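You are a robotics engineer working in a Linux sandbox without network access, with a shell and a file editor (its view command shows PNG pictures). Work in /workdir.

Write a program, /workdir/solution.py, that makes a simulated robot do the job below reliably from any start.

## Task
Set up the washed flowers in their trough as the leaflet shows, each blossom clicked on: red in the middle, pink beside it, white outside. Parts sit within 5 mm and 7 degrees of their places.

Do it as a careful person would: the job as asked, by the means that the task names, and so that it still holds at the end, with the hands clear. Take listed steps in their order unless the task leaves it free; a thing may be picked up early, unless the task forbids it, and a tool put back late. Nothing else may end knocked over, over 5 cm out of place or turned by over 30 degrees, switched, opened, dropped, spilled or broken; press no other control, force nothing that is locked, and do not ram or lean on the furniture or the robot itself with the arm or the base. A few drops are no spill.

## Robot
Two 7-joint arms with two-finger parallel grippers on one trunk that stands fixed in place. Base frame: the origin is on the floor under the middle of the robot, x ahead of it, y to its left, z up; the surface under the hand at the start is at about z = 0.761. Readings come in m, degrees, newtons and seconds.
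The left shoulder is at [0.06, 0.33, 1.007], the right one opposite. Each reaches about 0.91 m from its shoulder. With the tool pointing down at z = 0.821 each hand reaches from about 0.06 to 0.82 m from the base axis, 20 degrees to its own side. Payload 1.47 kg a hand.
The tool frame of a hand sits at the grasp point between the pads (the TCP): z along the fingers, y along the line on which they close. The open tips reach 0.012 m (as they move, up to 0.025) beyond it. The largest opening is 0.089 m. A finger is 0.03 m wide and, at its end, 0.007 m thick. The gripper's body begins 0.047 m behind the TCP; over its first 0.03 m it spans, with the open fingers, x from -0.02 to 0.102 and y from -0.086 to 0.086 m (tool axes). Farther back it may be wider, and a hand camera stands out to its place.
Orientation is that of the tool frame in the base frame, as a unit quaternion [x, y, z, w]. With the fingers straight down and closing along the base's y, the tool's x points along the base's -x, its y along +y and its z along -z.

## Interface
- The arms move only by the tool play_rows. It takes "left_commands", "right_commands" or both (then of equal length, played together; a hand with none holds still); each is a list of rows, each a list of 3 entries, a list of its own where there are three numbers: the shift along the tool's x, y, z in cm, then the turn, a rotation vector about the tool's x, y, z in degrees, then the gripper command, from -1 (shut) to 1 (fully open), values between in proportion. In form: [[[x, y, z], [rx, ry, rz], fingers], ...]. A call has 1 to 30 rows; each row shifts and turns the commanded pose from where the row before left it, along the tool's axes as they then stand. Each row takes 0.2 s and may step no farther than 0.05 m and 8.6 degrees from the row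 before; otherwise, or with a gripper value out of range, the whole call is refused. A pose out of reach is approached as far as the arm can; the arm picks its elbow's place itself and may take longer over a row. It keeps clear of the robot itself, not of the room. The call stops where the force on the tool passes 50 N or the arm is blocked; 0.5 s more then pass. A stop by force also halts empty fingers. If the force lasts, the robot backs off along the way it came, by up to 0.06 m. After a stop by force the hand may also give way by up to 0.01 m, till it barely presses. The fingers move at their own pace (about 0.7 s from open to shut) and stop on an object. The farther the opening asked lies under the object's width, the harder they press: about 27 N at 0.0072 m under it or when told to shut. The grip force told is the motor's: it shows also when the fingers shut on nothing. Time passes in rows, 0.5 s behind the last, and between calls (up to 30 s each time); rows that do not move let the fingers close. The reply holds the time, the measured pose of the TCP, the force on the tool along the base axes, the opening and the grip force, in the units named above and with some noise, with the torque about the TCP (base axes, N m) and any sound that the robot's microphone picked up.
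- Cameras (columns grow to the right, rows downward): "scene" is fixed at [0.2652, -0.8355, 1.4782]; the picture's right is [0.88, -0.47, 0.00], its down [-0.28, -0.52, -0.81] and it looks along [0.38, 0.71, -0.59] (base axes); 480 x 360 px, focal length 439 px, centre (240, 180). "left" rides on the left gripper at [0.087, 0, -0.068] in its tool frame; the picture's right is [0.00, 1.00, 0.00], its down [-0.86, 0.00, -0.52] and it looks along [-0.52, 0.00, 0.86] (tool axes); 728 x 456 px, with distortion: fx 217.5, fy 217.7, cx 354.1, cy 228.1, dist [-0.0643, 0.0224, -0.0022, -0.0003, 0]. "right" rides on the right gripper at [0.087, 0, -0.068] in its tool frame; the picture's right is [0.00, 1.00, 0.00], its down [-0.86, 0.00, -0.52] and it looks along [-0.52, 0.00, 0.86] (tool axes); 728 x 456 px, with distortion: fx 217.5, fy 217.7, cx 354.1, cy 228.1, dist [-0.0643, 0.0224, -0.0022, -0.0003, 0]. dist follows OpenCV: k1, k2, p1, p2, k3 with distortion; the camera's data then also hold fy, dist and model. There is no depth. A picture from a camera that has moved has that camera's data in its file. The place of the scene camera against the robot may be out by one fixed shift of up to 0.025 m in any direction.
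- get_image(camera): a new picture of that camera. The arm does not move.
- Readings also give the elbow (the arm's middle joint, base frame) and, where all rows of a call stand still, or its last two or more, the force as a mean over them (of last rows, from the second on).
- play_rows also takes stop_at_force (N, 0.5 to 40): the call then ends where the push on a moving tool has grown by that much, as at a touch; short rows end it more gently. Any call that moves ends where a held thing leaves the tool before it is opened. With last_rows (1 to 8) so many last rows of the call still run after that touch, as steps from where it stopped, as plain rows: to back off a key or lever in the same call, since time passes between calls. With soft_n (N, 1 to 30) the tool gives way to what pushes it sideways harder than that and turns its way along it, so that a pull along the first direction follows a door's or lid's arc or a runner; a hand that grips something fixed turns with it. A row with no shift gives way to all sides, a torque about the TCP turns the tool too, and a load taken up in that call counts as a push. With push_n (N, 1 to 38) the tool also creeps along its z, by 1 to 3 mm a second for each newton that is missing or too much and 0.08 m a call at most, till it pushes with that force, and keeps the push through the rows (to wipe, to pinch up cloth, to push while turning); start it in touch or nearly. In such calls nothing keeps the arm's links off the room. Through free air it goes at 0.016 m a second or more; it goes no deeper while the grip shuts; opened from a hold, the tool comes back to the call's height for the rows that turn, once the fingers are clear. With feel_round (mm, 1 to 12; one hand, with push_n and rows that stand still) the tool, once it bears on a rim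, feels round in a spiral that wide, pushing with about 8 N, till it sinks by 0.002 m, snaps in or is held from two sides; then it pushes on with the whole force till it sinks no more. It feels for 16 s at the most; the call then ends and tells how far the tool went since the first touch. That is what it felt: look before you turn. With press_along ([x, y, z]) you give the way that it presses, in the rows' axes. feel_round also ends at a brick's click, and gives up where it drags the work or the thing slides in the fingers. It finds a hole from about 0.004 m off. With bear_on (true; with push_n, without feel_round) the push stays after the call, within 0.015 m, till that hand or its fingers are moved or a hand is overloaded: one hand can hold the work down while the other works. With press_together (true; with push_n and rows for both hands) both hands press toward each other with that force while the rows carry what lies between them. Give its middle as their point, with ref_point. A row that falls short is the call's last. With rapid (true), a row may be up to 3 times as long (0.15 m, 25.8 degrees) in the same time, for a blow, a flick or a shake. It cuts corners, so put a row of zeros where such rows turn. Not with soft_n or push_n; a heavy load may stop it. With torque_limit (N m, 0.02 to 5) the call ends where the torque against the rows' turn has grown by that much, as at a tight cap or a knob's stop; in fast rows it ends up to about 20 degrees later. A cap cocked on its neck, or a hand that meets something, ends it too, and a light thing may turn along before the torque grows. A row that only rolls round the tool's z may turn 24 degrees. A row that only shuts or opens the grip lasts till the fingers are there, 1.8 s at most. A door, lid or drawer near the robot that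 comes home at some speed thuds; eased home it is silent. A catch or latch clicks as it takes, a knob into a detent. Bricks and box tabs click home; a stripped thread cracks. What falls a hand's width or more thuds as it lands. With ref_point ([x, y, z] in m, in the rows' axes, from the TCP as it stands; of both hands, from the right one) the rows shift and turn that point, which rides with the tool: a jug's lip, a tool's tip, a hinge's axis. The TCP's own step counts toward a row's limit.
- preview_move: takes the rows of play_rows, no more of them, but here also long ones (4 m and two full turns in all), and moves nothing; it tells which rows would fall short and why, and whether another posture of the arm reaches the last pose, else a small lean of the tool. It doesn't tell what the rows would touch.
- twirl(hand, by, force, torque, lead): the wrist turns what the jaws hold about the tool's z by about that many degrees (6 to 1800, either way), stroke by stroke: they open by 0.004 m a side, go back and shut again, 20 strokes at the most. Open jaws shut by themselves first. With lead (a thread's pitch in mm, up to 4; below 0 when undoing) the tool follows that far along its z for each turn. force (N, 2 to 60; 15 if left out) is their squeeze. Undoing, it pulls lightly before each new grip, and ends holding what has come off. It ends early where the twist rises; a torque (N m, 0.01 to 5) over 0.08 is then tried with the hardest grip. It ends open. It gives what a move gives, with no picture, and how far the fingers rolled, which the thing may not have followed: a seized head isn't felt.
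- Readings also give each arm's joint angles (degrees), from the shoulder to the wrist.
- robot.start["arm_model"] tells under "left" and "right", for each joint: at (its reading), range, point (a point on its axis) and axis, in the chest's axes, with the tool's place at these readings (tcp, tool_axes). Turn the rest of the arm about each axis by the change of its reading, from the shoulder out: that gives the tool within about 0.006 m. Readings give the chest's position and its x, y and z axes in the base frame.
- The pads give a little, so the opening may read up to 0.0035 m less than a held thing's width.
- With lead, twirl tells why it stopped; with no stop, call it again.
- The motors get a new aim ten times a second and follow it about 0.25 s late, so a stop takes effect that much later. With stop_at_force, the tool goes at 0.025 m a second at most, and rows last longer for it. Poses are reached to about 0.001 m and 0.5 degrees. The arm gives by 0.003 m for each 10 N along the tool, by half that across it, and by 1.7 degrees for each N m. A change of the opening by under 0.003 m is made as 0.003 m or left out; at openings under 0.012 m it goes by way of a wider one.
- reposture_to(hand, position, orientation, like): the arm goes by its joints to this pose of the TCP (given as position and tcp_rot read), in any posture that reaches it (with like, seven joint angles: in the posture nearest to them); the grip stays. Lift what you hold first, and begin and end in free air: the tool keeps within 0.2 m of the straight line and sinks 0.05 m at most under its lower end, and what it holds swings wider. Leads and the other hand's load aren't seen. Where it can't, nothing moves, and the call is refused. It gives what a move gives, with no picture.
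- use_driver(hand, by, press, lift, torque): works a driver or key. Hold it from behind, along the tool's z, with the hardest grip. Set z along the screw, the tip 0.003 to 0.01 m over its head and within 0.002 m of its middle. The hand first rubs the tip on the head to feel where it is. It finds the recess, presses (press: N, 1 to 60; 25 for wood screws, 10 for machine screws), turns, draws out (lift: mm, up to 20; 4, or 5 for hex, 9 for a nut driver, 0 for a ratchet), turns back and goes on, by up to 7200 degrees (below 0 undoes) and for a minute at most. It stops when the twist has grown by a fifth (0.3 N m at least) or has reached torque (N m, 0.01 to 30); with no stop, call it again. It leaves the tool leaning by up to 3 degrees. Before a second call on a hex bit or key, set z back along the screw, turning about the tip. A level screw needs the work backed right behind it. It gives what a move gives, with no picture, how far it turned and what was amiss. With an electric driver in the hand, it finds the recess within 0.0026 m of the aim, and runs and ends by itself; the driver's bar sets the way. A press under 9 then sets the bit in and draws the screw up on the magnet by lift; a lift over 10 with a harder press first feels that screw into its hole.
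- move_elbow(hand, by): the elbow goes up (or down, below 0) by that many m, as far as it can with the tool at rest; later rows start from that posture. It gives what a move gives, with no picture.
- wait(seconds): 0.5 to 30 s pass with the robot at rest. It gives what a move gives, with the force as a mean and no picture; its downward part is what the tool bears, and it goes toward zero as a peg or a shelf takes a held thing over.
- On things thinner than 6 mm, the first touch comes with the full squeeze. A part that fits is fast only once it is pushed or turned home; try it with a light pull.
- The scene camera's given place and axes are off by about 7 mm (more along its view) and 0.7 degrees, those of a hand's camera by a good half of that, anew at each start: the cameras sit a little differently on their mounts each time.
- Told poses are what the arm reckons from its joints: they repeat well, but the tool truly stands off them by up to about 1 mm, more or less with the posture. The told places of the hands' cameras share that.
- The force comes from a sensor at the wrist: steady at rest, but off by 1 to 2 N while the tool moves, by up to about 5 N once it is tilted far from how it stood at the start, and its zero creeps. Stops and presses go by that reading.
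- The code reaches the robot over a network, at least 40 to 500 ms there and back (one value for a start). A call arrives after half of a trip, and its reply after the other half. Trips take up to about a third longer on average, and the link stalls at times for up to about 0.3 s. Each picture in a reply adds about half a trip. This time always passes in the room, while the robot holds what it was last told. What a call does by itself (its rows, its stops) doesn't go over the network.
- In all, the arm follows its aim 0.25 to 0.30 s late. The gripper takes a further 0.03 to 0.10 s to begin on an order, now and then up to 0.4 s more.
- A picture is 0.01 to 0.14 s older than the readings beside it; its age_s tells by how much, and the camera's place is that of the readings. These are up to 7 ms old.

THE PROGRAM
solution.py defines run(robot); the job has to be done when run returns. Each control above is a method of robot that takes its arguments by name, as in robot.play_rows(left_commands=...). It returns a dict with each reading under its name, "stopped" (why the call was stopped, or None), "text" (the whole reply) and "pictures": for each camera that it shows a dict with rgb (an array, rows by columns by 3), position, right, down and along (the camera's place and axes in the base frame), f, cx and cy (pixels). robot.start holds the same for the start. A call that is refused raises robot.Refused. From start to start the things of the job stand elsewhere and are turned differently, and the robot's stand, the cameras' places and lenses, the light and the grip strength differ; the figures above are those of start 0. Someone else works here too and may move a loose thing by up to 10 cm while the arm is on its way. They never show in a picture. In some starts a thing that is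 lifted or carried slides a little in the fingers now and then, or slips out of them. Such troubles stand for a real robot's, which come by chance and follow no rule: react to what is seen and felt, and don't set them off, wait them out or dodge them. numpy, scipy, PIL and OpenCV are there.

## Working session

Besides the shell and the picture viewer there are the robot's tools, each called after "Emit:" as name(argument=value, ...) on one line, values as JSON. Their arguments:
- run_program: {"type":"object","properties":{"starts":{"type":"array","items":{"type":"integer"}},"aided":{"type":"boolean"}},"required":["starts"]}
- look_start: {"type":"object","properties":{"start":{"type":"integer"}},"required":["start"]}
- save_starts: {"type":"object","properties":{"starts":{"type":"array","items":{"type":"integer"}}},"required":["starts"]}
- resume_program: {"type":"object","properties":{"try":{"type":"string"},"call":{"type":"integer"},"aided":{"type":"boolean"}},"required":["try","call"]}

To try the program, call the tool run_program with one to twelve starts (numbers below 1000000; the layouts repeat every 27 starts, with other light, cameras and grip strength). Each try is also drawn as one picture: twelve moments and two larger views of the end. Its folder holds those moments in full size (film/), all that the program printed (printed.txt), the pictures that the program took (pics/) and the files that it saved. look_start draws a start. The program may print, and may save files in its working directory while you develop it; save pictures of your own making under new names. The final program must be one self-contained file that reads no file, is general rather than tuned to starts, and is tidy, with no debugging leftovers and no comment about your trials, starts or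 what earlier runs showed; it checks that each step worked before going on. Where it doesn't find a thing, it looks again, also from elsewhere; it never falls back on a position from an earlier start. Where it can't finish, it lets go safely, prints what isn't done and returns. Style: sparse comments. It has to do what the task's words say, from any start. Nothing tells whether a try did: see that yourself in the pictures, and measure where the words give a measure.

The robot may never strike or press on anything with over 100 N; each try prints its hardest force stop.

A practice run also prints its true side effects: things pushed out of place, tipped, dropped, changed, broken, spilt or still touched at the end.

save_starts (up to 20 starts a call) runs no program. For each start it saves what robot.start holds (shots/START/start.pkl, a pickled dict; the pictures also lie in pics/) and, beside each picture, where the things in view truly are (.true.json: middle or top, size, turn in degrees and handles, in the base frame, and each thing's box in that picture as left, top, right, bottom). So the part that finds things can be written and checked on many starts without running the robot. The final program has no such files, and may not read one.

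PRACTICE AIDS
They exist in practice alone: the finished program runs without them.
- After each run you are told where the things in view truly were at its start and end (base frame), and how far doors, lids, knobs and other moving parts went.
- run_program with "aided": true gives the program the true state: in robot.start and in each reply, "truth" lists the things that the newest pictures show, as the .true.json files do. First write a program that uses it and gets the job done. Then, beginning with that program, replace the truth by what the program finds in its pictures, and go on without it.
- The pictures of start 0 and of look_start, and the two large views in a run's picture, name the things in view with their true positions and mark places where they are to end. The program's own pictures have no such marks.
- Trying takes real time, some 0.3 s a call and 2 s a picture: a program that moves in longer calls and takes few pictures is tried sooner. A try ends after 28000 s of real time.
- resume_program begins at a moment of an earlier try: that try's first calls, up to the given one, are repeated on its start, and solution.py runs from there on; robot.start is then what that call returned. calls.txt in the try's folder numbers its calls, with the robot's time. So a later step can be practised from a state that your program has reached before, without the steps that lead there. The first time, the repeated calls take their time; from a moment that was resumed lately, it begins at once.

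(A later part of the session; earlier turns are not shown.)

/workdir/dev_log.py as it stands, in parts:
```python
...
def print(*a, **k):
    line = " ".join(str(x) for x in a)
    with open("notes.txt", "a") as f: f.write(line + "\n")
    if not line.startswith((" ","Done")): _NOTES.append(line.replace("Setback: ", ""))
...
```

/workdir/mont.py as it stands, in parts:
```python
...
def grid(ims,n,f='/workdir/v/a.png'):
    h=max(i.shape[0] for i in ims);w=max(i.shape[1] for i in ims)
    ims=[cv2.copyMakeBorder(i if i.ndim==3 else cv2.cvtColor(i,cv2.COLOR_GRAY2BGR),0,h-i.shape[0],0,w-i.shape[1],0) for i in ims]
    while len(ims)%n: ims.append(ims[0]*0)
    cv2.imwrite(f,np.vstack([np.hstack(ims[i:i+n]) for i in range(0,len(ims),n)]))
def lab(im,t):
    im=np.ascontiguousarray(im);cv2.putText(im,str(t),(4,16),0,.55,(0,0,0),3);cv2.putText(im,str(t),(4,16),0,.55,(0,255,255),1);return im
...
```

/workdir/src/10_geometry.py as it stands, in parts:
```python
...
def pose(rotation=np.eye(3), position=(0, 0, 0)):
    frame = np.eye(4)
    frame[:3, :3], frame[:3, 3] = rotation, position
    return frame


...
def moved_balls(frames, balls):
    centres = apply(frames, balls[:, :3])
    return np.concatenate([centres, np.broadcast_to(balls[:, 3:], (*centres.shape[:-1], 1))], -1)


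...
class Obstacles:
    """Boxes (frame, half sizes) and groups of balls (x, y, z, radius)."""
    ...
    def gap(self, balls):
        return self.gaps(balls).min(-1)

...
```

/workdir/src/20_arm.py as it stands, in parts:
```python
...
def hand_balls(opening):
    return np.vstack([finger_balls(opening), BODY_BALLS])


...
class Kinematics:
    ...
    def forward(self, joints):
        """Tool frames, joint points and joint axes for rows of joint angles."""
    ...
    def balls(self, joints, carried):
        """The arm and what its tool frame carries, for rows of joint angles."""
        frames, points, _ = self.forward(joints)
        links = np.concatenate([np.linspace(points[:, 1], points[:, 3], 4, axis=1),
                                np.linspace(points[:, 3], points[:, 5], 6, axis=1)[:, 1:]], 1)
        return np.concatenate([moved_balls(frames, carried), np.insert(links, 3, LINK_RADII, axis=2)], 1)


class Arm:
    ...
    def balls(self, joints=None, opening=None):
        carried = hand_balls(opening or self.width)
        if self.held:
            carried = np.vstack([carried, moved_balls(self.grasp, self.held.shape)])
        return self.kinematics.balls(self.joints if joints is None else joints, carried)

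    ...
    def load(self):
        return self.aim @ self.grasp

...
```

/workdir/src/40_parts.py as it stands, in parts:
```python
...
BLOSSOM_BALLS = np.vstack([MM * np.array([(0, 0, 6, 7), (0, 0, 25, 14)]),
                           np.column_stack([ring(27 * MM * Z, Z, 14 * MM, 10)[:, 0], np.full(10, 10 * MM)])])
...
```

View /workdir/runs/024_start211/film.png

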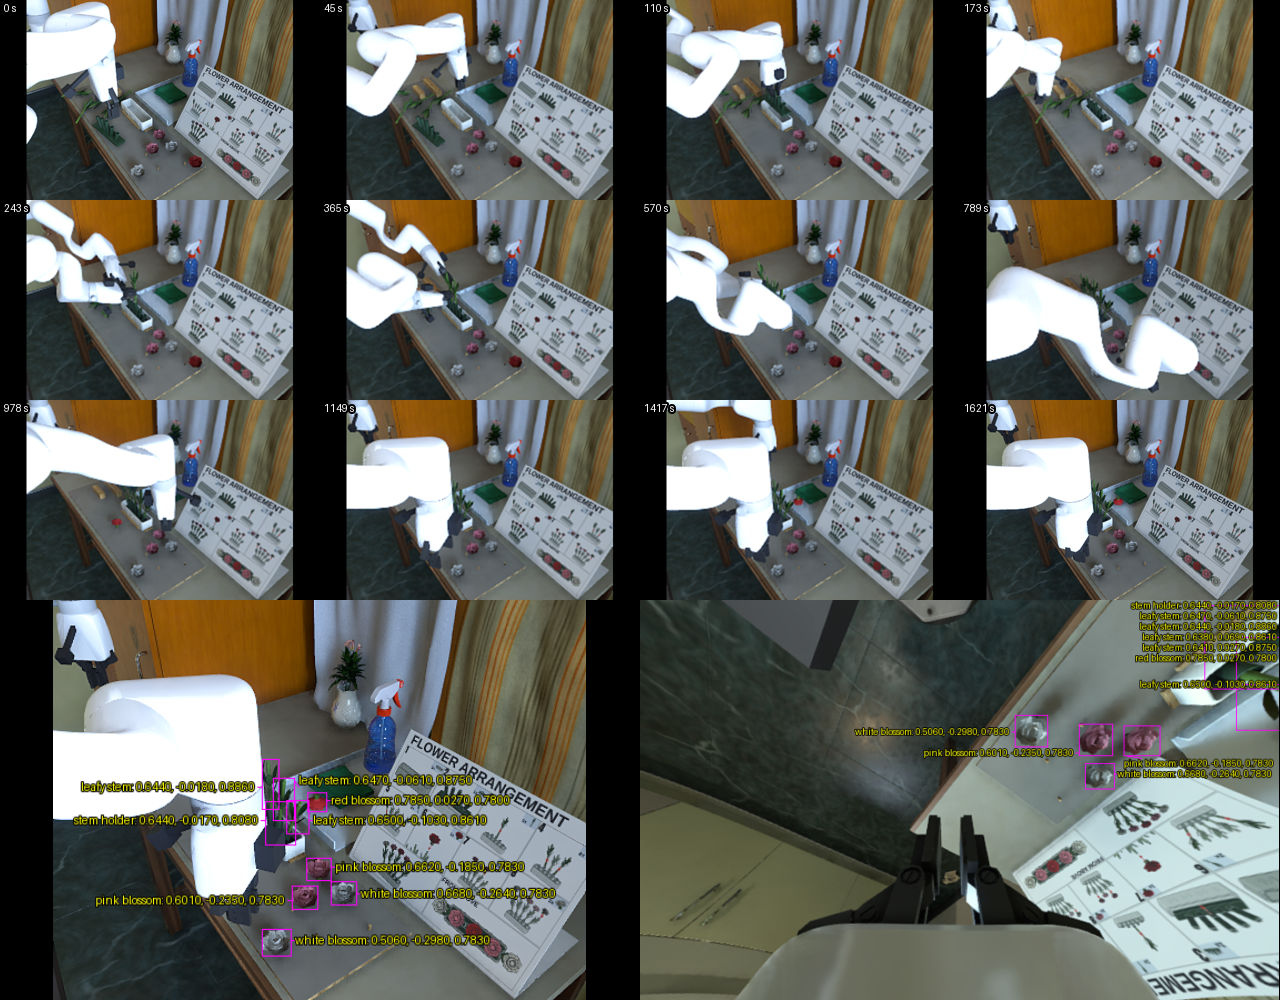

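```bash
cd /workdir; df -h . | tail -1; ls runs/024_start211 runs/024_start211/film; ls runs/024_start211/pics | wc -l; head -c 1500 runs/024_start211/calls.txt; cat runs/024_start211/printed.txt | head -30; cat mont.py cl.py n.sh; sed -n 80,200p dev_log.py
```

```text
/dev/vda        252G  4.4G   77G   6% /
runs/024_start211:
calls.txt
film
film.png
pics
printed.txt
solution.py

runs/024_start211/film:
00_0s.png
01_45s.png
02_110s.png
03_173s.png
04_243s.png
05_365s.png
06_570s.png
07_789s.png
08_978s.png
09_1149s.png
10_1417s.png
11_1621s.png
488
1 1.6 s reposture_to
2 3.7 s reposture_to
3 3.8 s get_image
4 5.8 s play_rows
5 8.3 s play_rows
6 9.7 s reposture_to
7 9.8 s get_image
8 11.5 s play_rows
9 11.6 s get_image
10 13.0 s play_rows
11 13.1 s get_image
12 14.4 s play_rows
13 16.0 s reposture_to
14 16.1 s get_image
15 17.9 s reposture_to
16 18.0 s get_image
17 19.5 s reposture_to
18 19.6 s get_image
19 21.9 s reposture_to
20 21.9 s get_image
21 28.6 s reposture_to
22 28.7 s get_image
23 31.0 s reposture_to
24 31.1 s get_image
25 38.1 s reposture_to
26 40.1 s play_rows
27 42.7 s reposture_to
28 45.1 s reposture_to
29 45.2 s get_image
30 47.7 s play_rows
31 47.8 s get_image
32 49.5 s play_rows
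33 49.5 s get_image
34 51.0 s play_rows
35 52.8 s reposture_to
36 52.9 s get_image
37 55.8 s reposture_to
38 55.9 s get_image
39 57.5 s reposture_to
40 57.6 s get_image
41 60.1 s reposture_to
42 62.4 s reposture_to
43 62.5 s get_image
44 64.5 s reposture_to
45 64.6 s get_image
46 66.8 s reposture_to
47 66.9 s get_image
48 69.4 s reposture_to
49 69.5 s get_image
50 84.7 s play_rows
51 87.4 s reposture_to
52 89.7 s play_rows
53 89.7 s get_image
54 93.6 s play_rows
55 93.7 s get_image
56 95.5 s play_rows
57 95.6 s get_image
58 98.9 s play_rows
59 100.1 s play_rows
60 102.3 s play_rows
61 105.0 s play_rows
62 105.1 s get_image
63 109.9 s reposture_to
64 114.0 s play_rows
65 114.0 s get_image
66 115.2 s play_rows
67 116.0 s play_rows
68 120.2 s play_rows
69 124.0 s reposture_to
70 125.9 s play_rows
71 129.7 s play_rows
72 132.5 s plaDone: holder in the trough.
Done: middle stem.
Done: inner left stem.
Done: inner right stem.
Done: outer left stem.
Done: outer right stem.
Setback: the red blossom is not where it was seen.
Setback: the red blossom and its seat were not seen clearly.
Setback: the red blossom is not where it was seen.
Setback: the fingers did not get hold of the red blossom.
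Setback: the red blossom slipped out of the fingers.
Setback: the red blossom cannot be gripped.
Setback: the red blossom cannot be gripped.
Setback: the red blossom cannot be gripped.
Setback: the red blossom cannot be gripped.
Setback: the red blossom cannot be gripped.
Not done: middle red blossom, inner left pink blossom, inner right pink blossom, outer left white blossom, outer right white blossom, middle flower upright.
import cv2,numpy as np,pickle,sys,glob
import os
def stream(f):
    out=[];f=open(f,'rb')
    while f.peek(1): out.append(pickle.load(f))
    return out
class Pic(dict):
    def __missing__(s,k): return cv2.imread(s['file'])[...,::-1]
def load(d):
    if os.path.exists(f'/workdir/runs/{d}/log.pkl'): return pickle.load(open(f'/workdir/runs/{d}/log.pkl','rb'))
    L=stream(f'/workdir/runs/{d}/log2.pkl')
    P=sorted(glob.glob(f'/workdir/runs/{d}/pics/*.png'),key=lambda p:int(os.path.basename(p).split('_')[0]));P=P[len(P)-len(L):]
    for e,p in zip(L,P): assert e['side'] in p; e['pic']=Pic(e['pic'],file=p)
    return L
def grid(ims,n,f='/workdir/v/a.png'):
    h=max(i.shape[0] for i in ims);w=max(i.shape[1] for i in ims)
    ims=[cv2.copyMakeBorder(i if i.ndim==3 else cv2.cvtColor(i,cv2.COLOR_GRAY2BGR),0,h-i.shape[0],0,w-i.shape[1],0) for i in ims]
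    while len(ims)%n: ims.append(ims[0]*0)
    cv2.imwrite(f,np.vstack([np.hstack(ims[i:i+n]) for i in range(0,len(ims),n)]))
def lab(im,t):
    im=np.ascontiguousarray(im);cv2.putText(im,str(t),(4,16),0,.55,(0,0,0),3);cv2.putText(im,str(t),(4,16),0,.55,(0,255,255),1);return im
if __name__=='__main__':
    L=load(sys.argv[1]);idx=[int(x) for x in sys.argv[2:]]
    grid([lab(L[i]['pic']['rgb'][:380,:,::-1],f"{i} {L[i]['side']} {L[i]['tag'][0]}") for i in idx],2 if len(idx)<=6 else 3)
from off import *
d=sys.argv[1];t0,t1=map(float,sys.argv[2:4]);f=lambda x:np.round(x).astype(int).tolist()
for c in stream(f'runs/{d}/calls.pkl'):
    s=c['state'];t=s['readings']['clock']
    if t0<=t<=t1 and c['name']!='get_image':
        a=c['args'];h=a.get('hand') or ('left' if 'left_commands' in a else 'right');r=c.get('reply')
        if r: print(s['call']+1,r['clock'],c['name'][:4],h[0],'at',f(apply(inverse(s['bench']),r[h+'_position'])*1e3),'F',f(r[h+'_contact_force']),r[h+'_width'],(f(r[h+'_joint angles']),f(a['like'])) if 'like' in a else '',str(r['stopped'])[:60] if r['stopped'] else '',r.get('heard',''))
        else: print('REF',h[0],f(a['like']))
#!/bin/bash
# n.sh RUN [from-pattern] [lines]
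awk '/^  \[/{printf "%s",substr($0,3);next}{print}' /workdir/runs/$1/notes.txt | sed -n "/${2:-.}/,\$p" | head -${3:-60} | cut -c1-230
        print("CRASH " + _tb.format_exc()[-600:])
    finally:
        _pickle.dump(_FITS, open("fits.pkl", "wb"))
        _say(" ".join(n + (f" x{_NOTES.count(n)}" if _NOTES.count(n) > 1 else "") for n in dict.fromkeys(_NOTES))[-800:])
        _say("real", round(_time.time() - t), "cpu", round(_time.process_time() - c), "views", len(_TRUTH), "MB", _res.getrusage(_res.RUSAGE_SELF).ru_maxrss // 1024)
```

```bash
cd /workdir && ls runs/024_start211/pics | head -8; cat runs/024_start211/pics/$(ls runs/024_start211/pics | grep json | sed -n 10p); cat > pl.py <<'EOF'
import sys,glob,json,os,numpy as np
d=sys.argv[1];t0,t1=map(float,sys.argv[2:4])
C=[l.split() for l in open(f'runs/{d}/calls.txt')]
P=sorted(glob.glob(f'runs/{d}/pics/*.png'),key=lambda p:int(os.path.basename(p).split('_')[0]))
G=[c for c in C if c[3]=='get_image'];P=P[len(P)-len(G):]
out=[]
for c,p in zip(G,P):
    if t0<=float(c[1])<=t1:
        out.append(f"{os.path.basename(p)[:5]}@{c[0]}/{float(c[1]):.0f}")
print(' '.join(out))
EOF
cat > pm.py <<'EOF'
from mont import *
d=sys.argv[1]
ims=[]
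for i in sys.argv[2:]:
    p=glob.glob(f'runs/{d}/pics/{int(i):03d}_*.png')[0]
    im=cv2.imread(p)[:380]
    if len(sys.argv)>11: im=cv2.resize(im,None,fx=.66,fy=.66,interpolation=cv2.INTER_AREA)
    ims.append(lab(im,os.path.basename(p)))
grid(ims,2 if len(ims)<=6 else 3 if len(ims)<=9 else 4)
EOF
python pl.py 024_start211 560 1300
```

```text
000_left.json
000_left.png
000_right.json
000_right.png
000_scene.json
000_scene.png
003_left.json
003_left.png
{"position": [0.5663, 0.161, 1.046], "right": [-0.2414, 0.9704, 0.0029], "down": [0.8135, 0.2007, 0.5459], "along": [0.5292, 0.1341, -0.8378], "f": 217.5, "cx": 354.1, "cy": 228.1, "fy": 217.7, "dist": [-0.0643, 0.0224, -0.0022, -0.0003, 0], "model": "radial", "age_s": 0.022}277_l@238/561 281_r@241/571 284_l@244/574 285_r@245/574 292_l@252/587 293_r@253/587 297_l@257/599 300_l@259/605 302_l@261/613 323_r@281/655 325_r@283/661 327_r@285/666 333_r@290/678 336_l@293/684 339_r@296/687 340_l@297/687 347_l@304/699 348_r@305/699 356_r@312/718 359_r@315/724 361_r@317/729 364_r@320/738 369_l@325/746 372_l@327/749 374_l@329/752 376_l@331/754 378_l@333/756 380_l@335/762 382_l@337/764 387_r@342/775 389_r@344/777 391_r@346/780 393_r@348/782 396_r@351/787 399_r@353/789 402_r@356/793 405_r@359/797 409_r@363/805 411_r@365/809 415_r@369/819 424_l@377/841 426_l@379/848 430_l@383/860 432_l@385/864 435_l@388/874 451_l@403/910 454_l@406/913 456_l@408/916 458_l@410/918 461_l@413/920 464_l@415/926 466_l@417/929 471_r@422/942 473_r@424/946 476_r@427/952 479_r@430/956 483_r@434/965 485_r@436/967 487_r@438/969 489_r@440/972 494_l@444/984 499_l@449/996 502_l@452/1010 508_l@458/1027 510_l@460/1029 513_l@462/1033 515_l@464/1035 517_l@466/1036 519_l@468/1042 521_l@470/1044 525_r@474/1058 527_r@476/1063 529_r@478/1066 531_r@480/1068 535_r@484/1074 537_r@486/1076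 540_r@489/1081 543_r@492/1085 548_r@496/1095 551_r@499/1107 554_r@502/1112 562_l@510/1127 564_l@512/1131 566_l@514/1133 568_l@516/1134 570_l@518/1140 572_l@520/1143 579_r@526/1156 581_r@528/1160 583_r@530/1165 586_r@533/1168 590_r@537/1176 592_r@539/1178 595_r@542/1184 598_r@545/1189 602_r@549/1197 604_r@551/1202 608_r@554/1210 615_l@561/1229 618_l@564/1238 628_l@574/1264 630_l@576/1266 632_l@578/1270 634_l@580/1272 637_l@582/1274 639_l@584/1281 641_l@586/1284 647_r@592/1298
```

```bash
cd /workdir && python pm.py 024_start211 356 359 361 364 415 424 426 430 432
```

```text
(no output)
```

View /workdir/v/a.png

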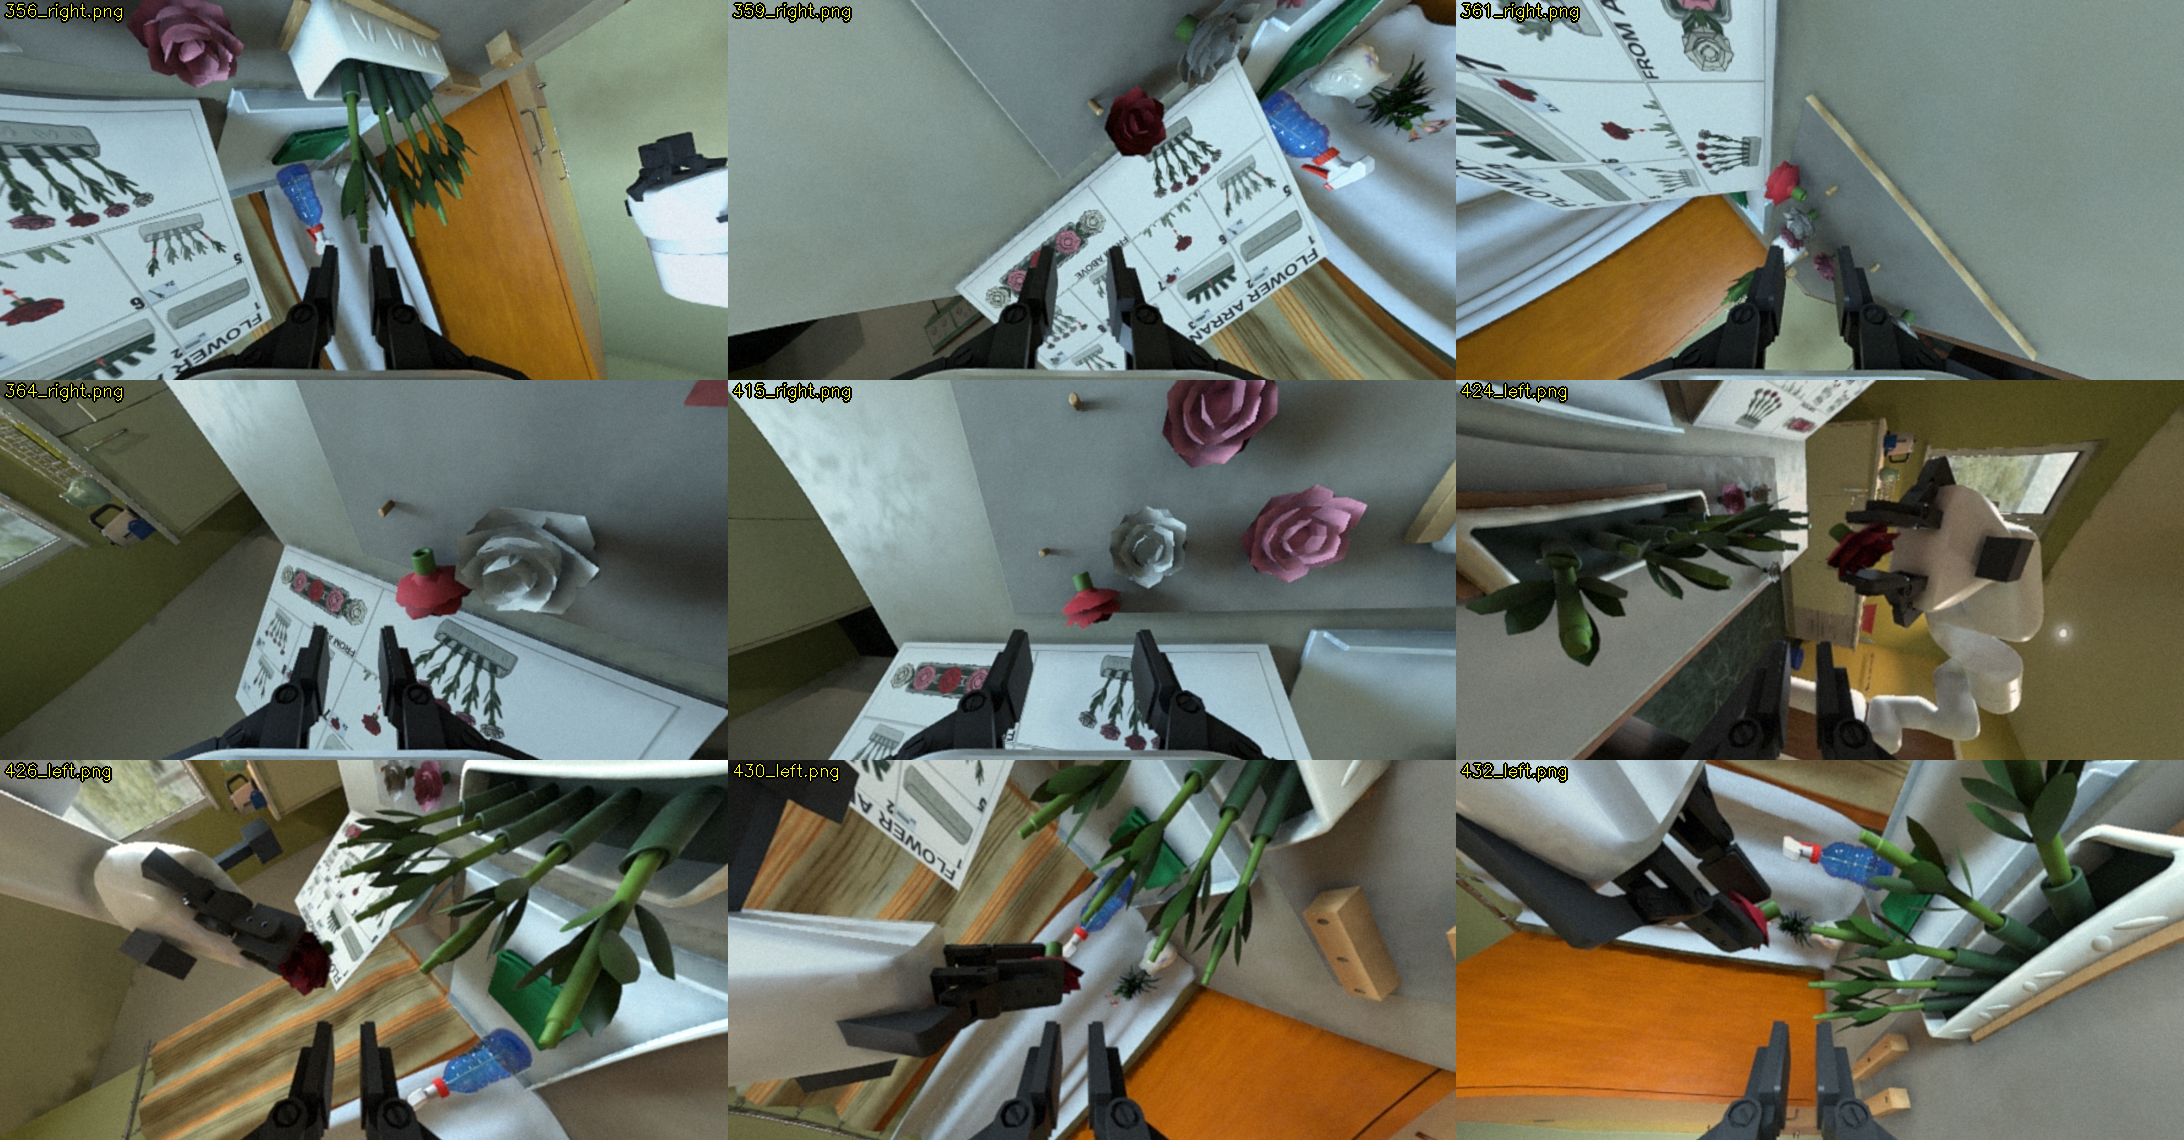

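```bash
cd /workdir && python pl.py 024_start211 44 70; python pm.py 024_start211 044 046 494 499 502 508 548 551 554 602 604 608
```

```text
035_r@29/45 037_r@31/48 039_r@33/50 043_r@36/53 045_r@38/56 048_r@40/58 051_r@43/62 054_r@45/65 056_r@47/67 058_r@49/70Traceback (most recent call last):
  File "/workdir/pm.py", line 5, in <module>
    p=glob.glob(f'runs/{d}/pics/{int(i):03d}_*.png')[0]
      ~~~~~~~~~~~~~~~~~~~~~~~~~~~~~~~~~~~~~~~~~~~~~~^^^
IndexError: list index out of range
```

```bash
cd /workdir && python pm.py 024_start211 043 048 494 499 502 508 548 551 554 604 608 615
```

```text
(no output)
```

View /workdir/v/a.png

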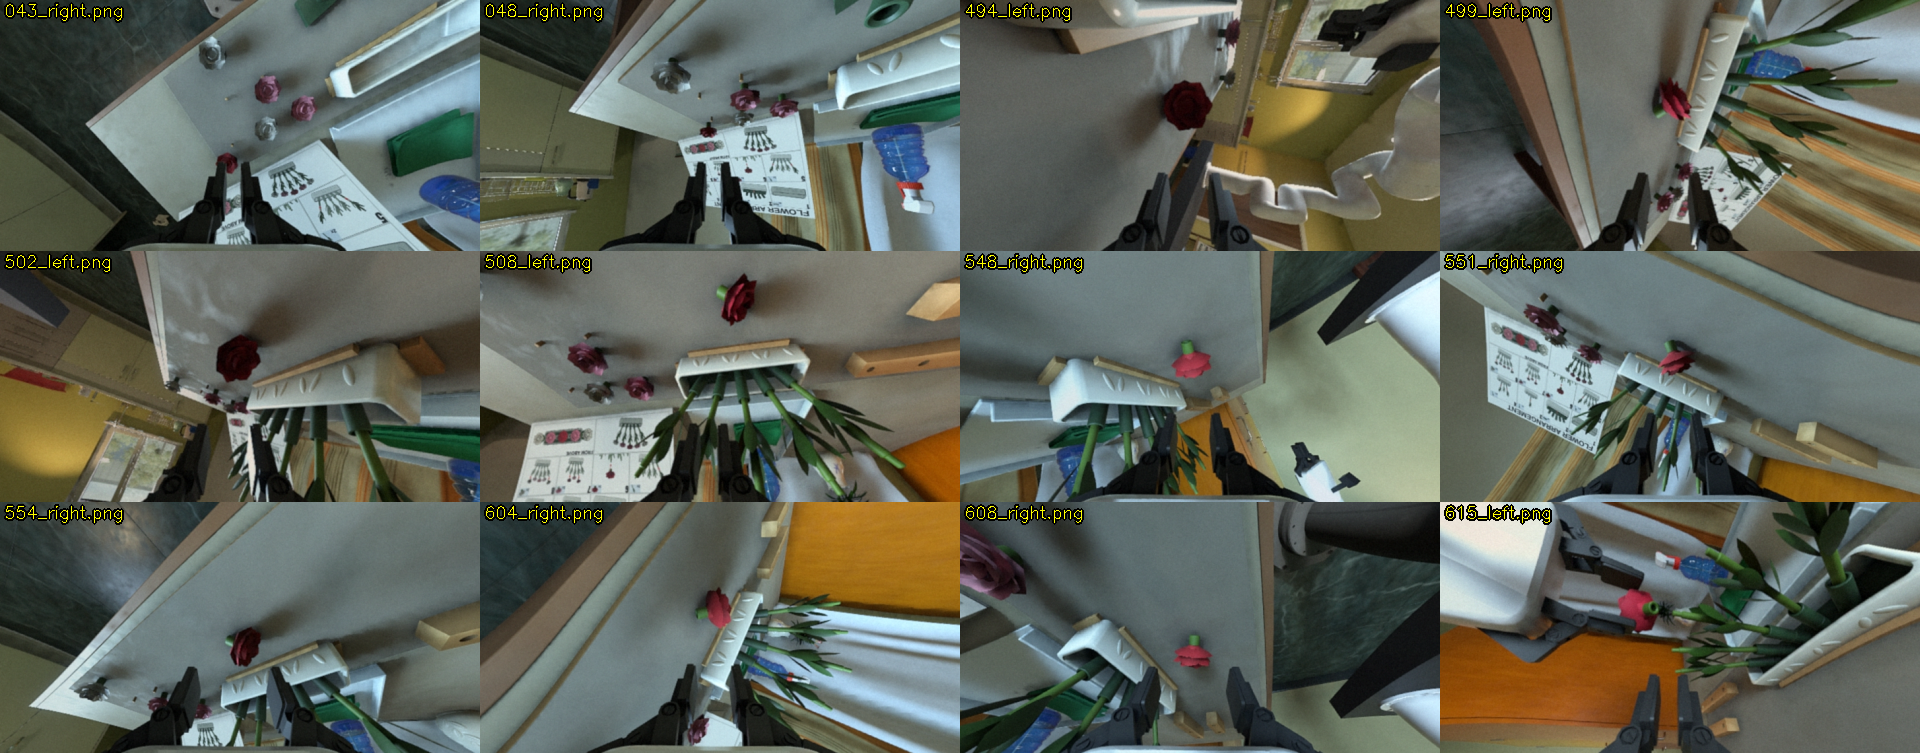

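View /workdir/runs/024_start217/film.png

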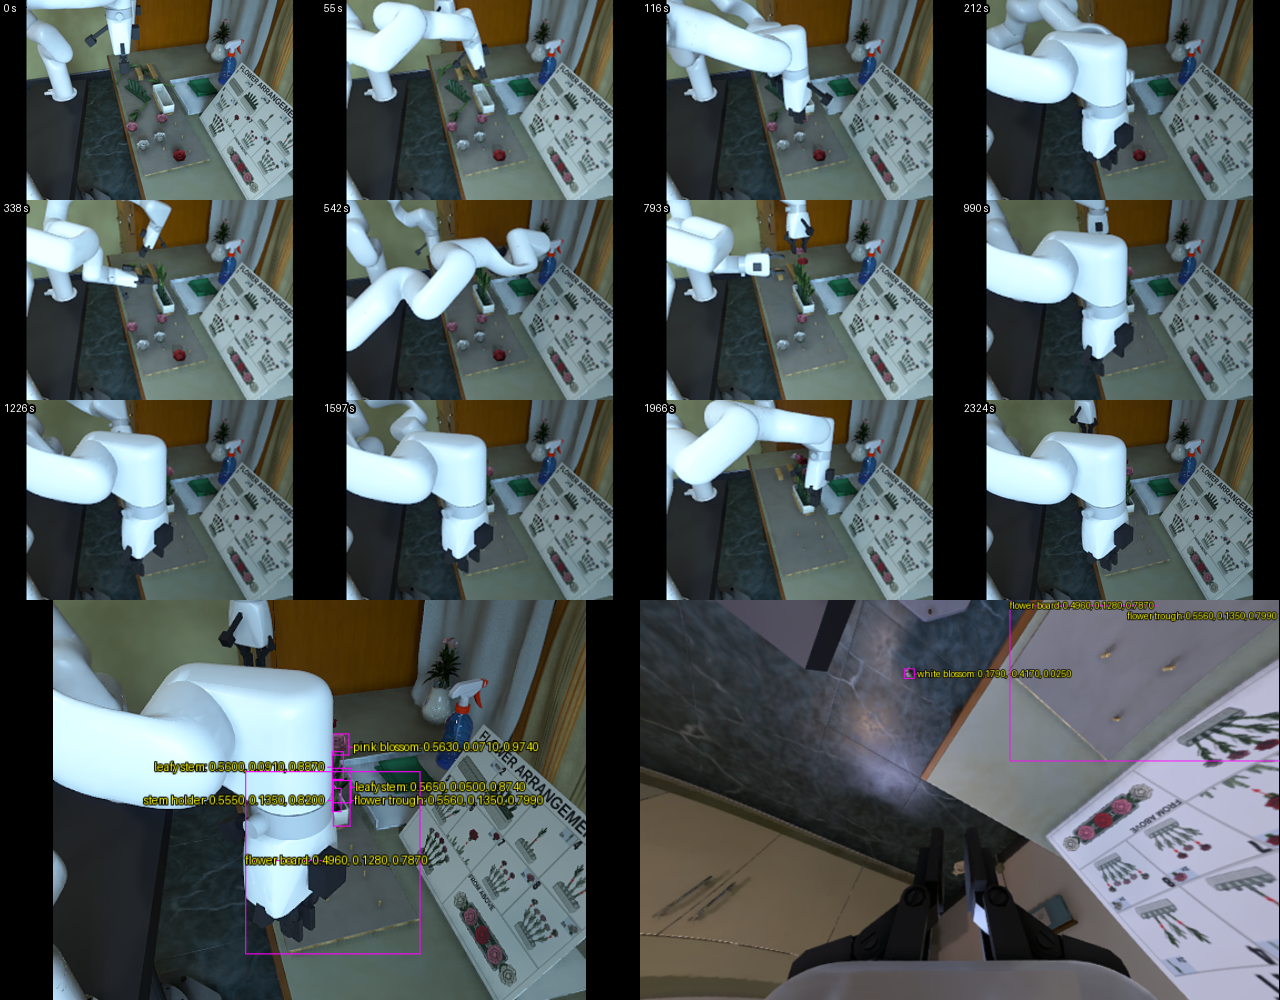

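```bash
cd /workdir && python pl.py 024_start217 780 1250
```

```text
362_r@314/786 366_r@317/796 380_l@330/841 382_l@332/847 385_l@335/855 393_r@343/882 397_r@346/892 406_l@355/920 412_l@360/939 427_l@372/966 431_l@376/974 433_l@378/978 435_l@380/981 437_l@382/984 440_l@384/990 442_l@386/993 447_r@391/1005 450_r@394/1010 452_r@396/1013 456_r@400/1021 458_r@402/1024 461_r@405/1029 464_r@408/1034 470_l@413/1049 473_l@416/1062 475_l@418/1065 480_l@423/1079 487_l@430/1095 491_l@433/1104 493_l@435/1107 495_l@437/1110 497_l@439/1112 499_l@441/1118 501_l@443/1122 506_r@448/1137 508_r@450/1142 510_r@452/1145 512_r@454/1148 515_r@457/1153 517_r@459/1155 520_r@462/1160 524_r@465/1165 527_r@468/1173 529_r@470/1178 533_r@474/1189 550_l@490/1231 552_l@492/1237 555_l@495/1243
```

```bash
cd /workdir && python pm.py 024_start217 406 412 427 431 450 470 473 475 480 487 508 527; sed -n '346,376p;408,434p' runs/024_start217/calls.txt | tr '\n' ';'
```

```text
346 891.7 s get_image;347 893.0 s play_rows;348 894.7 s play_rows;349 898.3 s play_rows;350 901.4 s play_rows;351 902.8 s play_rows;352 904.9 s play_rows;353 910.7 s play_rows;354 920.0 s play_rows;355 920.4 s get_image;356 929.5 s play_rows;357 932.6 s play_rows;358 934.1 s reposture_to;359 938.6 s play_rows;360 938.9 s get_image;361 943.6 s play_rows;362 945.7 s reposture_to;363 947.9 s play_rows;364 950.5 s reposture_to;365 952.9 s reposture_to;366 954.4 s play_rows;367 958.0 s reposture_to;368 959.7 s reposture_to;369 961.6 s reposture_to;370 963.0 s reposture_to;371 965.5 s play_rows;372 965.8 s get_image;373 968.7 s play_rows;374 970.2 s reposture_to;375 973.7 s play_rows;376 974.0 s get_image;408 1034.4 s get_image;409 1041.7 s play_rows;410 1044.3 s reposture_to;411 1047.0 s reposture_to;412 1048.6 s play_rows;413 1049.0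 s get_image;414 1057.3 s play_rows;415 1061.2 s play_rows;416 1061.5 s get_image;417 1064.8 s play_rows;418 1065.1 s get_image;419 1067.0 s play_rows;420 1071.8 s reposture_to;421 1076.9 s play_rows;422 1078.6 s play_rows;423 1078.9 s get_image;424 1080.3 s play_rows;425 1082.0 s play_rows;426 1084.6 s play_rows;427 1086.7 s reposture_to;428 1093.6 s play_rows;429 1094.6 s play_rows;430 1095.0 s get_image;431 1102.7 s play_rows;432 1104.1 s play_rows;433 1104.5 s get_image;434 1106.8 s reposture_to;
```

View /workdir/v/a.png

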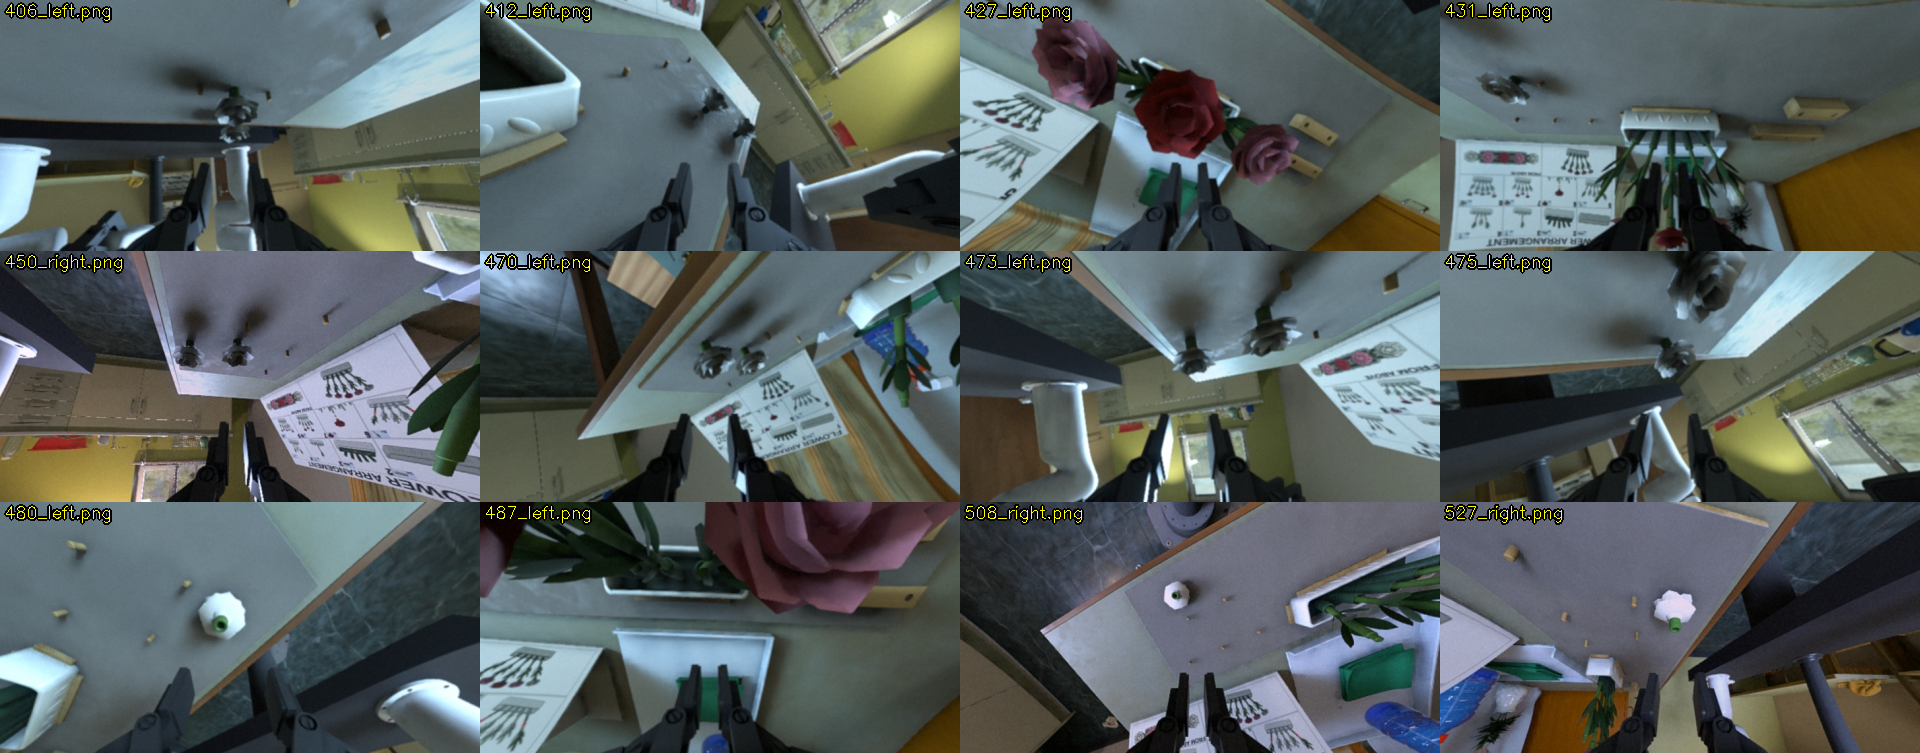

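```bash
cd /workdir && cp solution.py final_024.py && rm -rf src_024 && cp -r src src_024 && cat > solution.py <<'EOF'
def run(robot):
    s = robot.start
    print({k: s[k] for k in s if k in ("clock", "left_position", "left_tcp_rot", "left_joint angles", "right_position", "left_contact_force", "heard", "stopped")})
    print(s["text"][:300])
    for cam in ("scene",):
        r = robot.get_image(camera=cam)
        print([(t["name"], t["centre"]) for t in r["truth"] if "white" in t["name"]])
EOF
```

```text
(no output)
```

Emit:
resume_program(try="024_start217", call=419, aided=true)

```text
start 217: the program ran to its end; ended at 1068 s after 1 calls; force stops 0; side effects: none; picture: runs/025_start217/film.png
truly, at the start (base frame, m): stem holder middle [0.44, 0.22, 0.814], turned 121.0 degrees; leafy stem middle [0.498, 0.442, 0.789], turned 9.0 degrees; leafy stem middle [0.364, 0.403, 0.788], turned 150.0 degrees; leafy stem middle [0.434, 0.068, 0.789], turned -35.0 degrees; leafy stem middle [0.397, 0.484, 0.789], turned 100.0 degrees; leafy stem middle [0.57, 0.27, 0.796], turned -126.0 degrees; white blossom middle [0.497, -0.122, 0.795], turned 122.0 degrees; pink blossom middle [0.393, -0.046, 0.795], turned 136.0 degrees; red blossom middle [0.55, -0.221, 0.795], turned -2.0 degrees; pink blossom middle [0.524, -0.016, 0.795], turned -87.0 degrees; white blossom middle [0.428, -0.152, 0.795], turned 18.0 degrees; flower board middle [0.496, 0.128, 0.787], turned -83.0 degrees; flower trough middle [0.556, 0.135, 0.799], turned -83.0 degrees
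truly, at the end (base frame, m): stem holder middle [0.554, 0.136, 0.82], turned 97.0 degrees; leafy stem middle [0.56, 0.092, 0.887], turned 103.0 degrees; leafy stem middle [0.564, 0.051, 0.874], turned 28.0 degrees; leafy stem middle [0.55, 0.18, 0.887], turned 89.0 degrees; leafy stem middle [0.544, 0.221, 0.874], turned 104.0 degrees; leafy stem middle [0.554, 0.136, 0.898], turned 156.0 degrees; white blossom middle [0.497, -0.122, 0.795], turned 122.0 degrees; pink blossom middle [0.548, 0.2, 0.974], turned -179.0 degrees; red blossom middle [0.554, 0.136, 0.987], turned -100.0 degrees; pink blossom middle [0.563, 0.072, 0.974], turned -43.0 degrees; white blossom middle [0.428, -0.152, 0.795], turned 18.0 degrees; flower trough middle [0.556, 0.135, 0.799], turned -83.0 degrees; flower board middle [0.496, 0.128, 0.787], turned -83.0 degrees; flower leaflet middle [0.807, -0.207, 0.901], turned -86.0 degrees
{'stopped': None, 'clock': 1067.8, 'left_position': [0.4235, -0.0936, 0.8829], 'left_tcp_rot': [0.882, 0.217, -0.264, 0.325], 'left_contact_force': [-0.4, -0.1, 0.1], 'left_joint angles': [32.9, 21.0, 1.0, 113.9, 62.9, 57.2, 19.4], 'right_position': [0.5069, -0.1811, 0.9888]}
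clock: 1067.8
left_position: [0.4235, -0.0936, 0.8829]
left_tcp_rot: [0.882, 0.217, -0.264, 0.325]
left_contact_force: [-0.4, -0.1, 0.1]
left_ft_torque: [0.03, -0.04, 0.05]
left_width: 0.0301
left_finger_force: 0.0
left_joint angles: [32.9, 21.0, 1.0, 113.9, 62.9, 57.2, 19.4]
left_elbow: [0.189, 0.2
[('white blossom', [0.497, -0.122, 0.795]), ('white blossom', [0.428, -0.152, 0.795])]
```

Emit:
resume_program(try="024_start217", call=420, aided=true)

```text
start 217: the program ran to its end; ended at 1073 s after 1 calls; force stops 0; side effects: none; picture: runs/026_start217/film.png
truly, at the start (base frame, m): stem holder middle [0.44, 0.22, 0.814], turned 121.0 degrees; leafy stem middle [0.498, 0.442, 0.789], turned 9.0 degrees; leafy stem middle [0.364, 0.403, 0.788], turned 150.0 degrees; leafy stem middle [0.434, 0.068, 0.789], turned -35.0 degrees; leafy stem middle [0.397, 0.484, 0.789], turned 100.0 degrees; leafy stem middle [0.57, 0.27, 0.796], turned -126.0 degrees; white blossom middle [0.497, -0.122, 0.795], turned 122.0 degrees; pink blossom middle [0.393, -0.046, 0.795], turned 136.0 degrees; red blossom middle [0.55, -0.221, 0.795], turned -2.0 degrees; pink blossom middle [0.524, -0.016, 0.795], turned -87.0 degrees; white blossom middle [0.428, -0.152, 0.795], turned 18.0 degrees; flower board middle [0.496, 0.128, 0.787], turned -83.0 degrees; flower trough middle [0.556, 0.135, 0.799], turned -83.0 degrees
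truly, at the end (base frame, m): stem holder middle [0.554, 0.136, 0.82], turned 97.0 degrees; leafy stem middle [0.56, 0.092, 0.887], turned 103.0 degrees; leafy stem middle [0.564, 0.051, 0.874], turned 28.0 degrees; white blossom middle [0.497, -0.122, 0.795], turned 122.0 degrees; pink blossom middle [0.563, 0.072, 0.974], turned -43.0 degrees; white blossom middle [0.428, -0.152, 0.795], turned 18.0 degrees; flower trough middle [0.556, 0.135, 0.799], turned -83.0 degrees; flower board middle [0.496, 0.128, 0.787], turned -83.0 degrees; flower leaflet middle [0.807, -0.207, 0.901], turned -86.0 degrees
{'stopped': None, 'clock': 1072.6, 'left_position': [0.4235, -0.0936, 0.8829], 'left_tcp_rot': [0.882, 0.217, -0.264, 0.325], 'left_contact_force': [-0.4, -0.1, 0.2], 'left_joint angles': [32.9, 21.0, 1.0, 113.9, 62.9, 57.2, 19.4], 'right_position': [0.4197, -0.4, 1.0401]}
clock: 1072.6
left_position: [0.4235, -0.0936, 0.8829]
left_tcp_rot: [0.882, 0.217, -0.264, 0.325]
left_contact_force: [-0.4, -0.1, 0.2]
left_ft_torque: [0.05, -0.04, 0.04]
left_width: 0.0301
left_finger_force: 0.0
left_joint angles: [32.9, 21.0, 1.0, 113.9, 62.9, 57.2, 19.4]
left_elbow: [0.189, 0.2
[('white blossom', [0.497, -0.122, 0.795]), ('white blossom', [0.428, -0.152, 0.795])]
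```

Emit:
resume_program(try="024_start217", call=421, aided=true)

```text
start 217: the program ran to its end; ended at 1079 s after 1 calls; force stops 0; side effects: posy bloom4 on the floor; picture: runs/027_start217/film.png
truly, at the start (base frame, m): stem holder middle [0.44, 0.22, 0.814], turned 121.0 degrees; leafy stem middle [0.498, 0.442, 0.789], turned 9.0 degrees; leafy stem middle [0.364, 0.403, 0.788], turned 150.0 degrees; leafy stem middle [0.434, 0.068, 0.789], turned -35.0 degrees; leafy stem middle [0.397, 0.484, 0.789], turned 100.0 degrees; leafy stem middle [0.57, 0.27, 0.796], turned -126.0 degrees; white blossom middle [0.497, -0.122, 0.795], turned 122.0 degrees; pink blossom middle [0.393, -0.046, 0.795], turned 136.0 degrees; red blossom middle [0.55, -0.221, 0.795], turned -2.0 degrees; pink blossom middle [0.524, -0.016, 0.795], turned -87.0 degrees; white blossom middle [0.428, -0.152, 0.795], turned 18.0 degrees; flower board middle [0.496, 0.128, 0.787], turned -83.0 degrees; flower trough middle [0.556, 0.135, 0.799], turned -83.0 degrees
truly, at the end (base frame, m): stem holder middle [0.554, 0.136, 0.82], turned 97.0 degrees; leafy stem middle [0.56, 0.092, 0.887], turned 103.0 degrees; leafy stem middle [0.564, 0.051, 0.874], turned 28.0 degrees; white blossom middle [0.46, -0.17, 0.797], turned -147.0 degrees; pink blossom middle [0.563, 0.072, 0.974], turned -43.0 degrees; white blossom middle [0.414, -0.141, 0.793], turned 30.0 degrees; flower trough middle [0.556, 0.135, 0.799], turned -83.0 degrees; flower board middle [0.496, 0.128, 0.787], turned -83.0 degrees; flower leaflet middle [0.807, -0.207, 0.901], turned -86.0 degrees
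{'stopped': None, 'clock': 1077.9, 'left_position': [0.4265, -0.151, 0.8694], 'left_tcp_rot': [0.935, -0.354, -0.001, 0.002], 'left_contact_force': [0.2, 0.7, 0.3], 'left_joint angles': [54.7, 31.2, -2.5, 90.6, 1.7, 58.2, 10.2], 'right_position': [0.4199, -0.4, 1.04]}
clock: 1077.9
left_position: [0.4265, -0.151, 0.8694]
left_tcp_rot: [0.935, -0.354, -0.001, 0.002]
left_contact_force: [0.2, 0.7, 0.3]
left_ft_torque: [-0.1, 0.03, 0.03]
left_width: 0.0301
left_finger_force: 0.0
left_joint angles: [54.7, 31.2, -2.5, 90.6, 1.7, 58.2, 10.2]
left_elbow: [0.176, 0.1711,
[('white blossom', [0.453, -0.16, 0.799]), ('white blossom', [0.422, -0.149, 0.796])]
```

```bash
cd /workdir && cp final_024.py solution.py && cat off.py | head -60; ls shots | head -3; cat > t37.py <<'EOF'
from final_024 import *
import pickle,glob
s=pickle.load(open(glob.glob('shots/*/start.pkl')[0],'rb'))
K=Kinematics(s,'left')
a=np.array([32.9, 21.0, 1.0, 113.9, 62.9, 57.2, 19.4]);b=np.array([54.7, 31.2, -2.5, 90.6, 1.7, 58.2, 10.2])
print(K.forward(a)[0][0,:3,3],K.forward(b)[0][0,:3,3])
P=np.linspace(a,b,12)
for c in ([0.497,-0.122,0.776],[0.428,-0.152,0.776]):
    W=Obstacles(groups=[moved_balls(pose(position=c),BLOSSOM_BALLS)])
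    print((W.gap(K.balls(P,hand_balls(0.03)))*1e3).round())
EOF
python t37.py
```

```text
import glob,pickle,sys,time
from mont import *
for f in sorted(glob.glob('/workdir/src/*.py')): exec(compile(open(f).read(),f,'exec'))
DBG=[]
def DEBUG(*a): DBG.append(a)
np.set_printoptions(suppress=True,precision=2,linewidth=170)
class FakeArm(Arm):
    def __init__(s,side): s.side=side;s.mounts=[];s.lens_fix=np.eye(4);s.tint=np.ones(3,np.float32)
def views(d,usefix=True,only=None):
    arms={s:FakeArm(s) for s in('left','right')};V=[]
    for e in load(d):
        a=arms[e['side']];a.readings=e['readings']
        if usefix: a.lens_fix=e['fix']
        if 'tint' in e: a.tint=e['tint']
        if only is not None and len(V) not in only and len(V)>18: V.append(None);continue
        v=View(e['pic'],a);a.mounts.append(v.mount);v.index=len(V);v.truth=e['truth'];v.tag=e['tag'];v.rd=e['readings'];v.extra=e.get('extra');V.append(v)
    return V
def truths(V):
    return list({(t['name'],tuple(t['centre'])):t for v in V for t in v.truth}.values())
RUNS=['005_start0','005_start4']+[f'006_start{s}' for s in [1,3,6,7,8,10,16,18,23,24,26]]
def zoom(v,box,k,gamma=.7):
    im=v.rgb[box[1]:box[3],box[0]:box[2],::-1]
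    im=cv2.resize((255*(np.clip(im,0,255)/255)**gamma).astype(np.uint8),None,fx=k,fy=k,interpolation=cv2.INTER_CUBIC)
    def draw(P,c=(0,0,255),line=False,r=1):
        uv=(v.project(np.asarray(P).reshape(-1,3))-box[:2]+.5)*k-.5
        if line: cv2.polylines(im,[(uv*16).astype(np.int32)],False,c,1,cv2.LINE_AA,4)
        else:
            for p in uv: cv2.circle(im,(int(p[0]*16),int(p[1]*16)),16*r,c,-1,cv2.LINE_AA,4)
    return im,draw
def around(v,P,w,h,k,gamma=.7):
    u=v.project(np.asarray(P));x=int(np.clip(u[0]-w//2,0,728-w));y=int(np.clip(u[1]-h//2,0,456-h))
    return zoom(v,(x,y,x+w,y+h),k,gamma)

def cviews(d):
    V=views(d);C=pickle.load(open('/workdir/cal.pkl','rb'))
    for v in V: v.arm.lens_fix=C[d,v.arm.side]
    tr=[t for t in truths(V) if t['name']=='flower trough'][0]
    B=flat_pose(*tr['centre'][:2],(tr['foot_top_z'][0]+tr['centre'][2]-.0225)/2,tr['yaw']+90)
    for side in('left','right'):
        W=[v for v in V if v.arm.side==side];balance(W[0].arm,W,B)
    return V,B
def ortho(v,F,ur,vr,res):
    a,b=np.meshgrid(np.arange(ur[0],ur[1],res)*MM,np.arange(vr[0],vr[1],res)*MM)
    im=v.at('rgb',apply(F,np.stack([a,b,0*a],-1)))[...,::-1]
    im=np.ascontiguousarray((255*(im/255)**.7).astype(np.uint8))
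    for x in range(ur[0],ur[1],10):
        for y in range(vr[0],vr[1],10):
            cv2.circle(im,(round((x-ur[0])/res),round((y-vr[0])/res)),2 if x%50==0 and y%50==0 else 1,(0,0,255) if x==0 or y==0 else (255,0,0),-1)
    return im
class FakeRobot:
    class Refused(Exception): pass
    def __init__(s,n): s.start=pickle.load(open(f'/workdir/shots/{n%27}/start.pkl','rb'))
def job_at(d,v):
    J=Job(FakeRobot(int(d.split('start')[1])));x=v.extra;J.left.readings.update(v.rd)
    J.bench=x['bench'];J.holder=None if x['holder'] is None else Holder(x['holder'])
    J.loose=[(Blossom(f,c) if c else globals()[k](f)) for k,f,c in x['loose']];J.planted={k:PlantedStem(f) for k,f in x['planted'].items()};J.crowned={k:Blossom(f[1] if isinstance(f,tuple) else f,COLOURS[k]) for k,f in x['crowned'].items()}
    return J
class _E:
    def __init__(s,x): s.extra=x;s.rd=x['readings']
def job_call(d,call):
0
1
10
[ 0.42423535 -0.09285928  0.88250979] [ 0.42649623 -0.151202    0.86913379]
[67. 68. 69. 71. 68. 64. 60. 55. 50. 46. 45. 47.]
[54. 49. 43. 39. 34. 31. 27. 24. 22. 22. 25. 31.]
```

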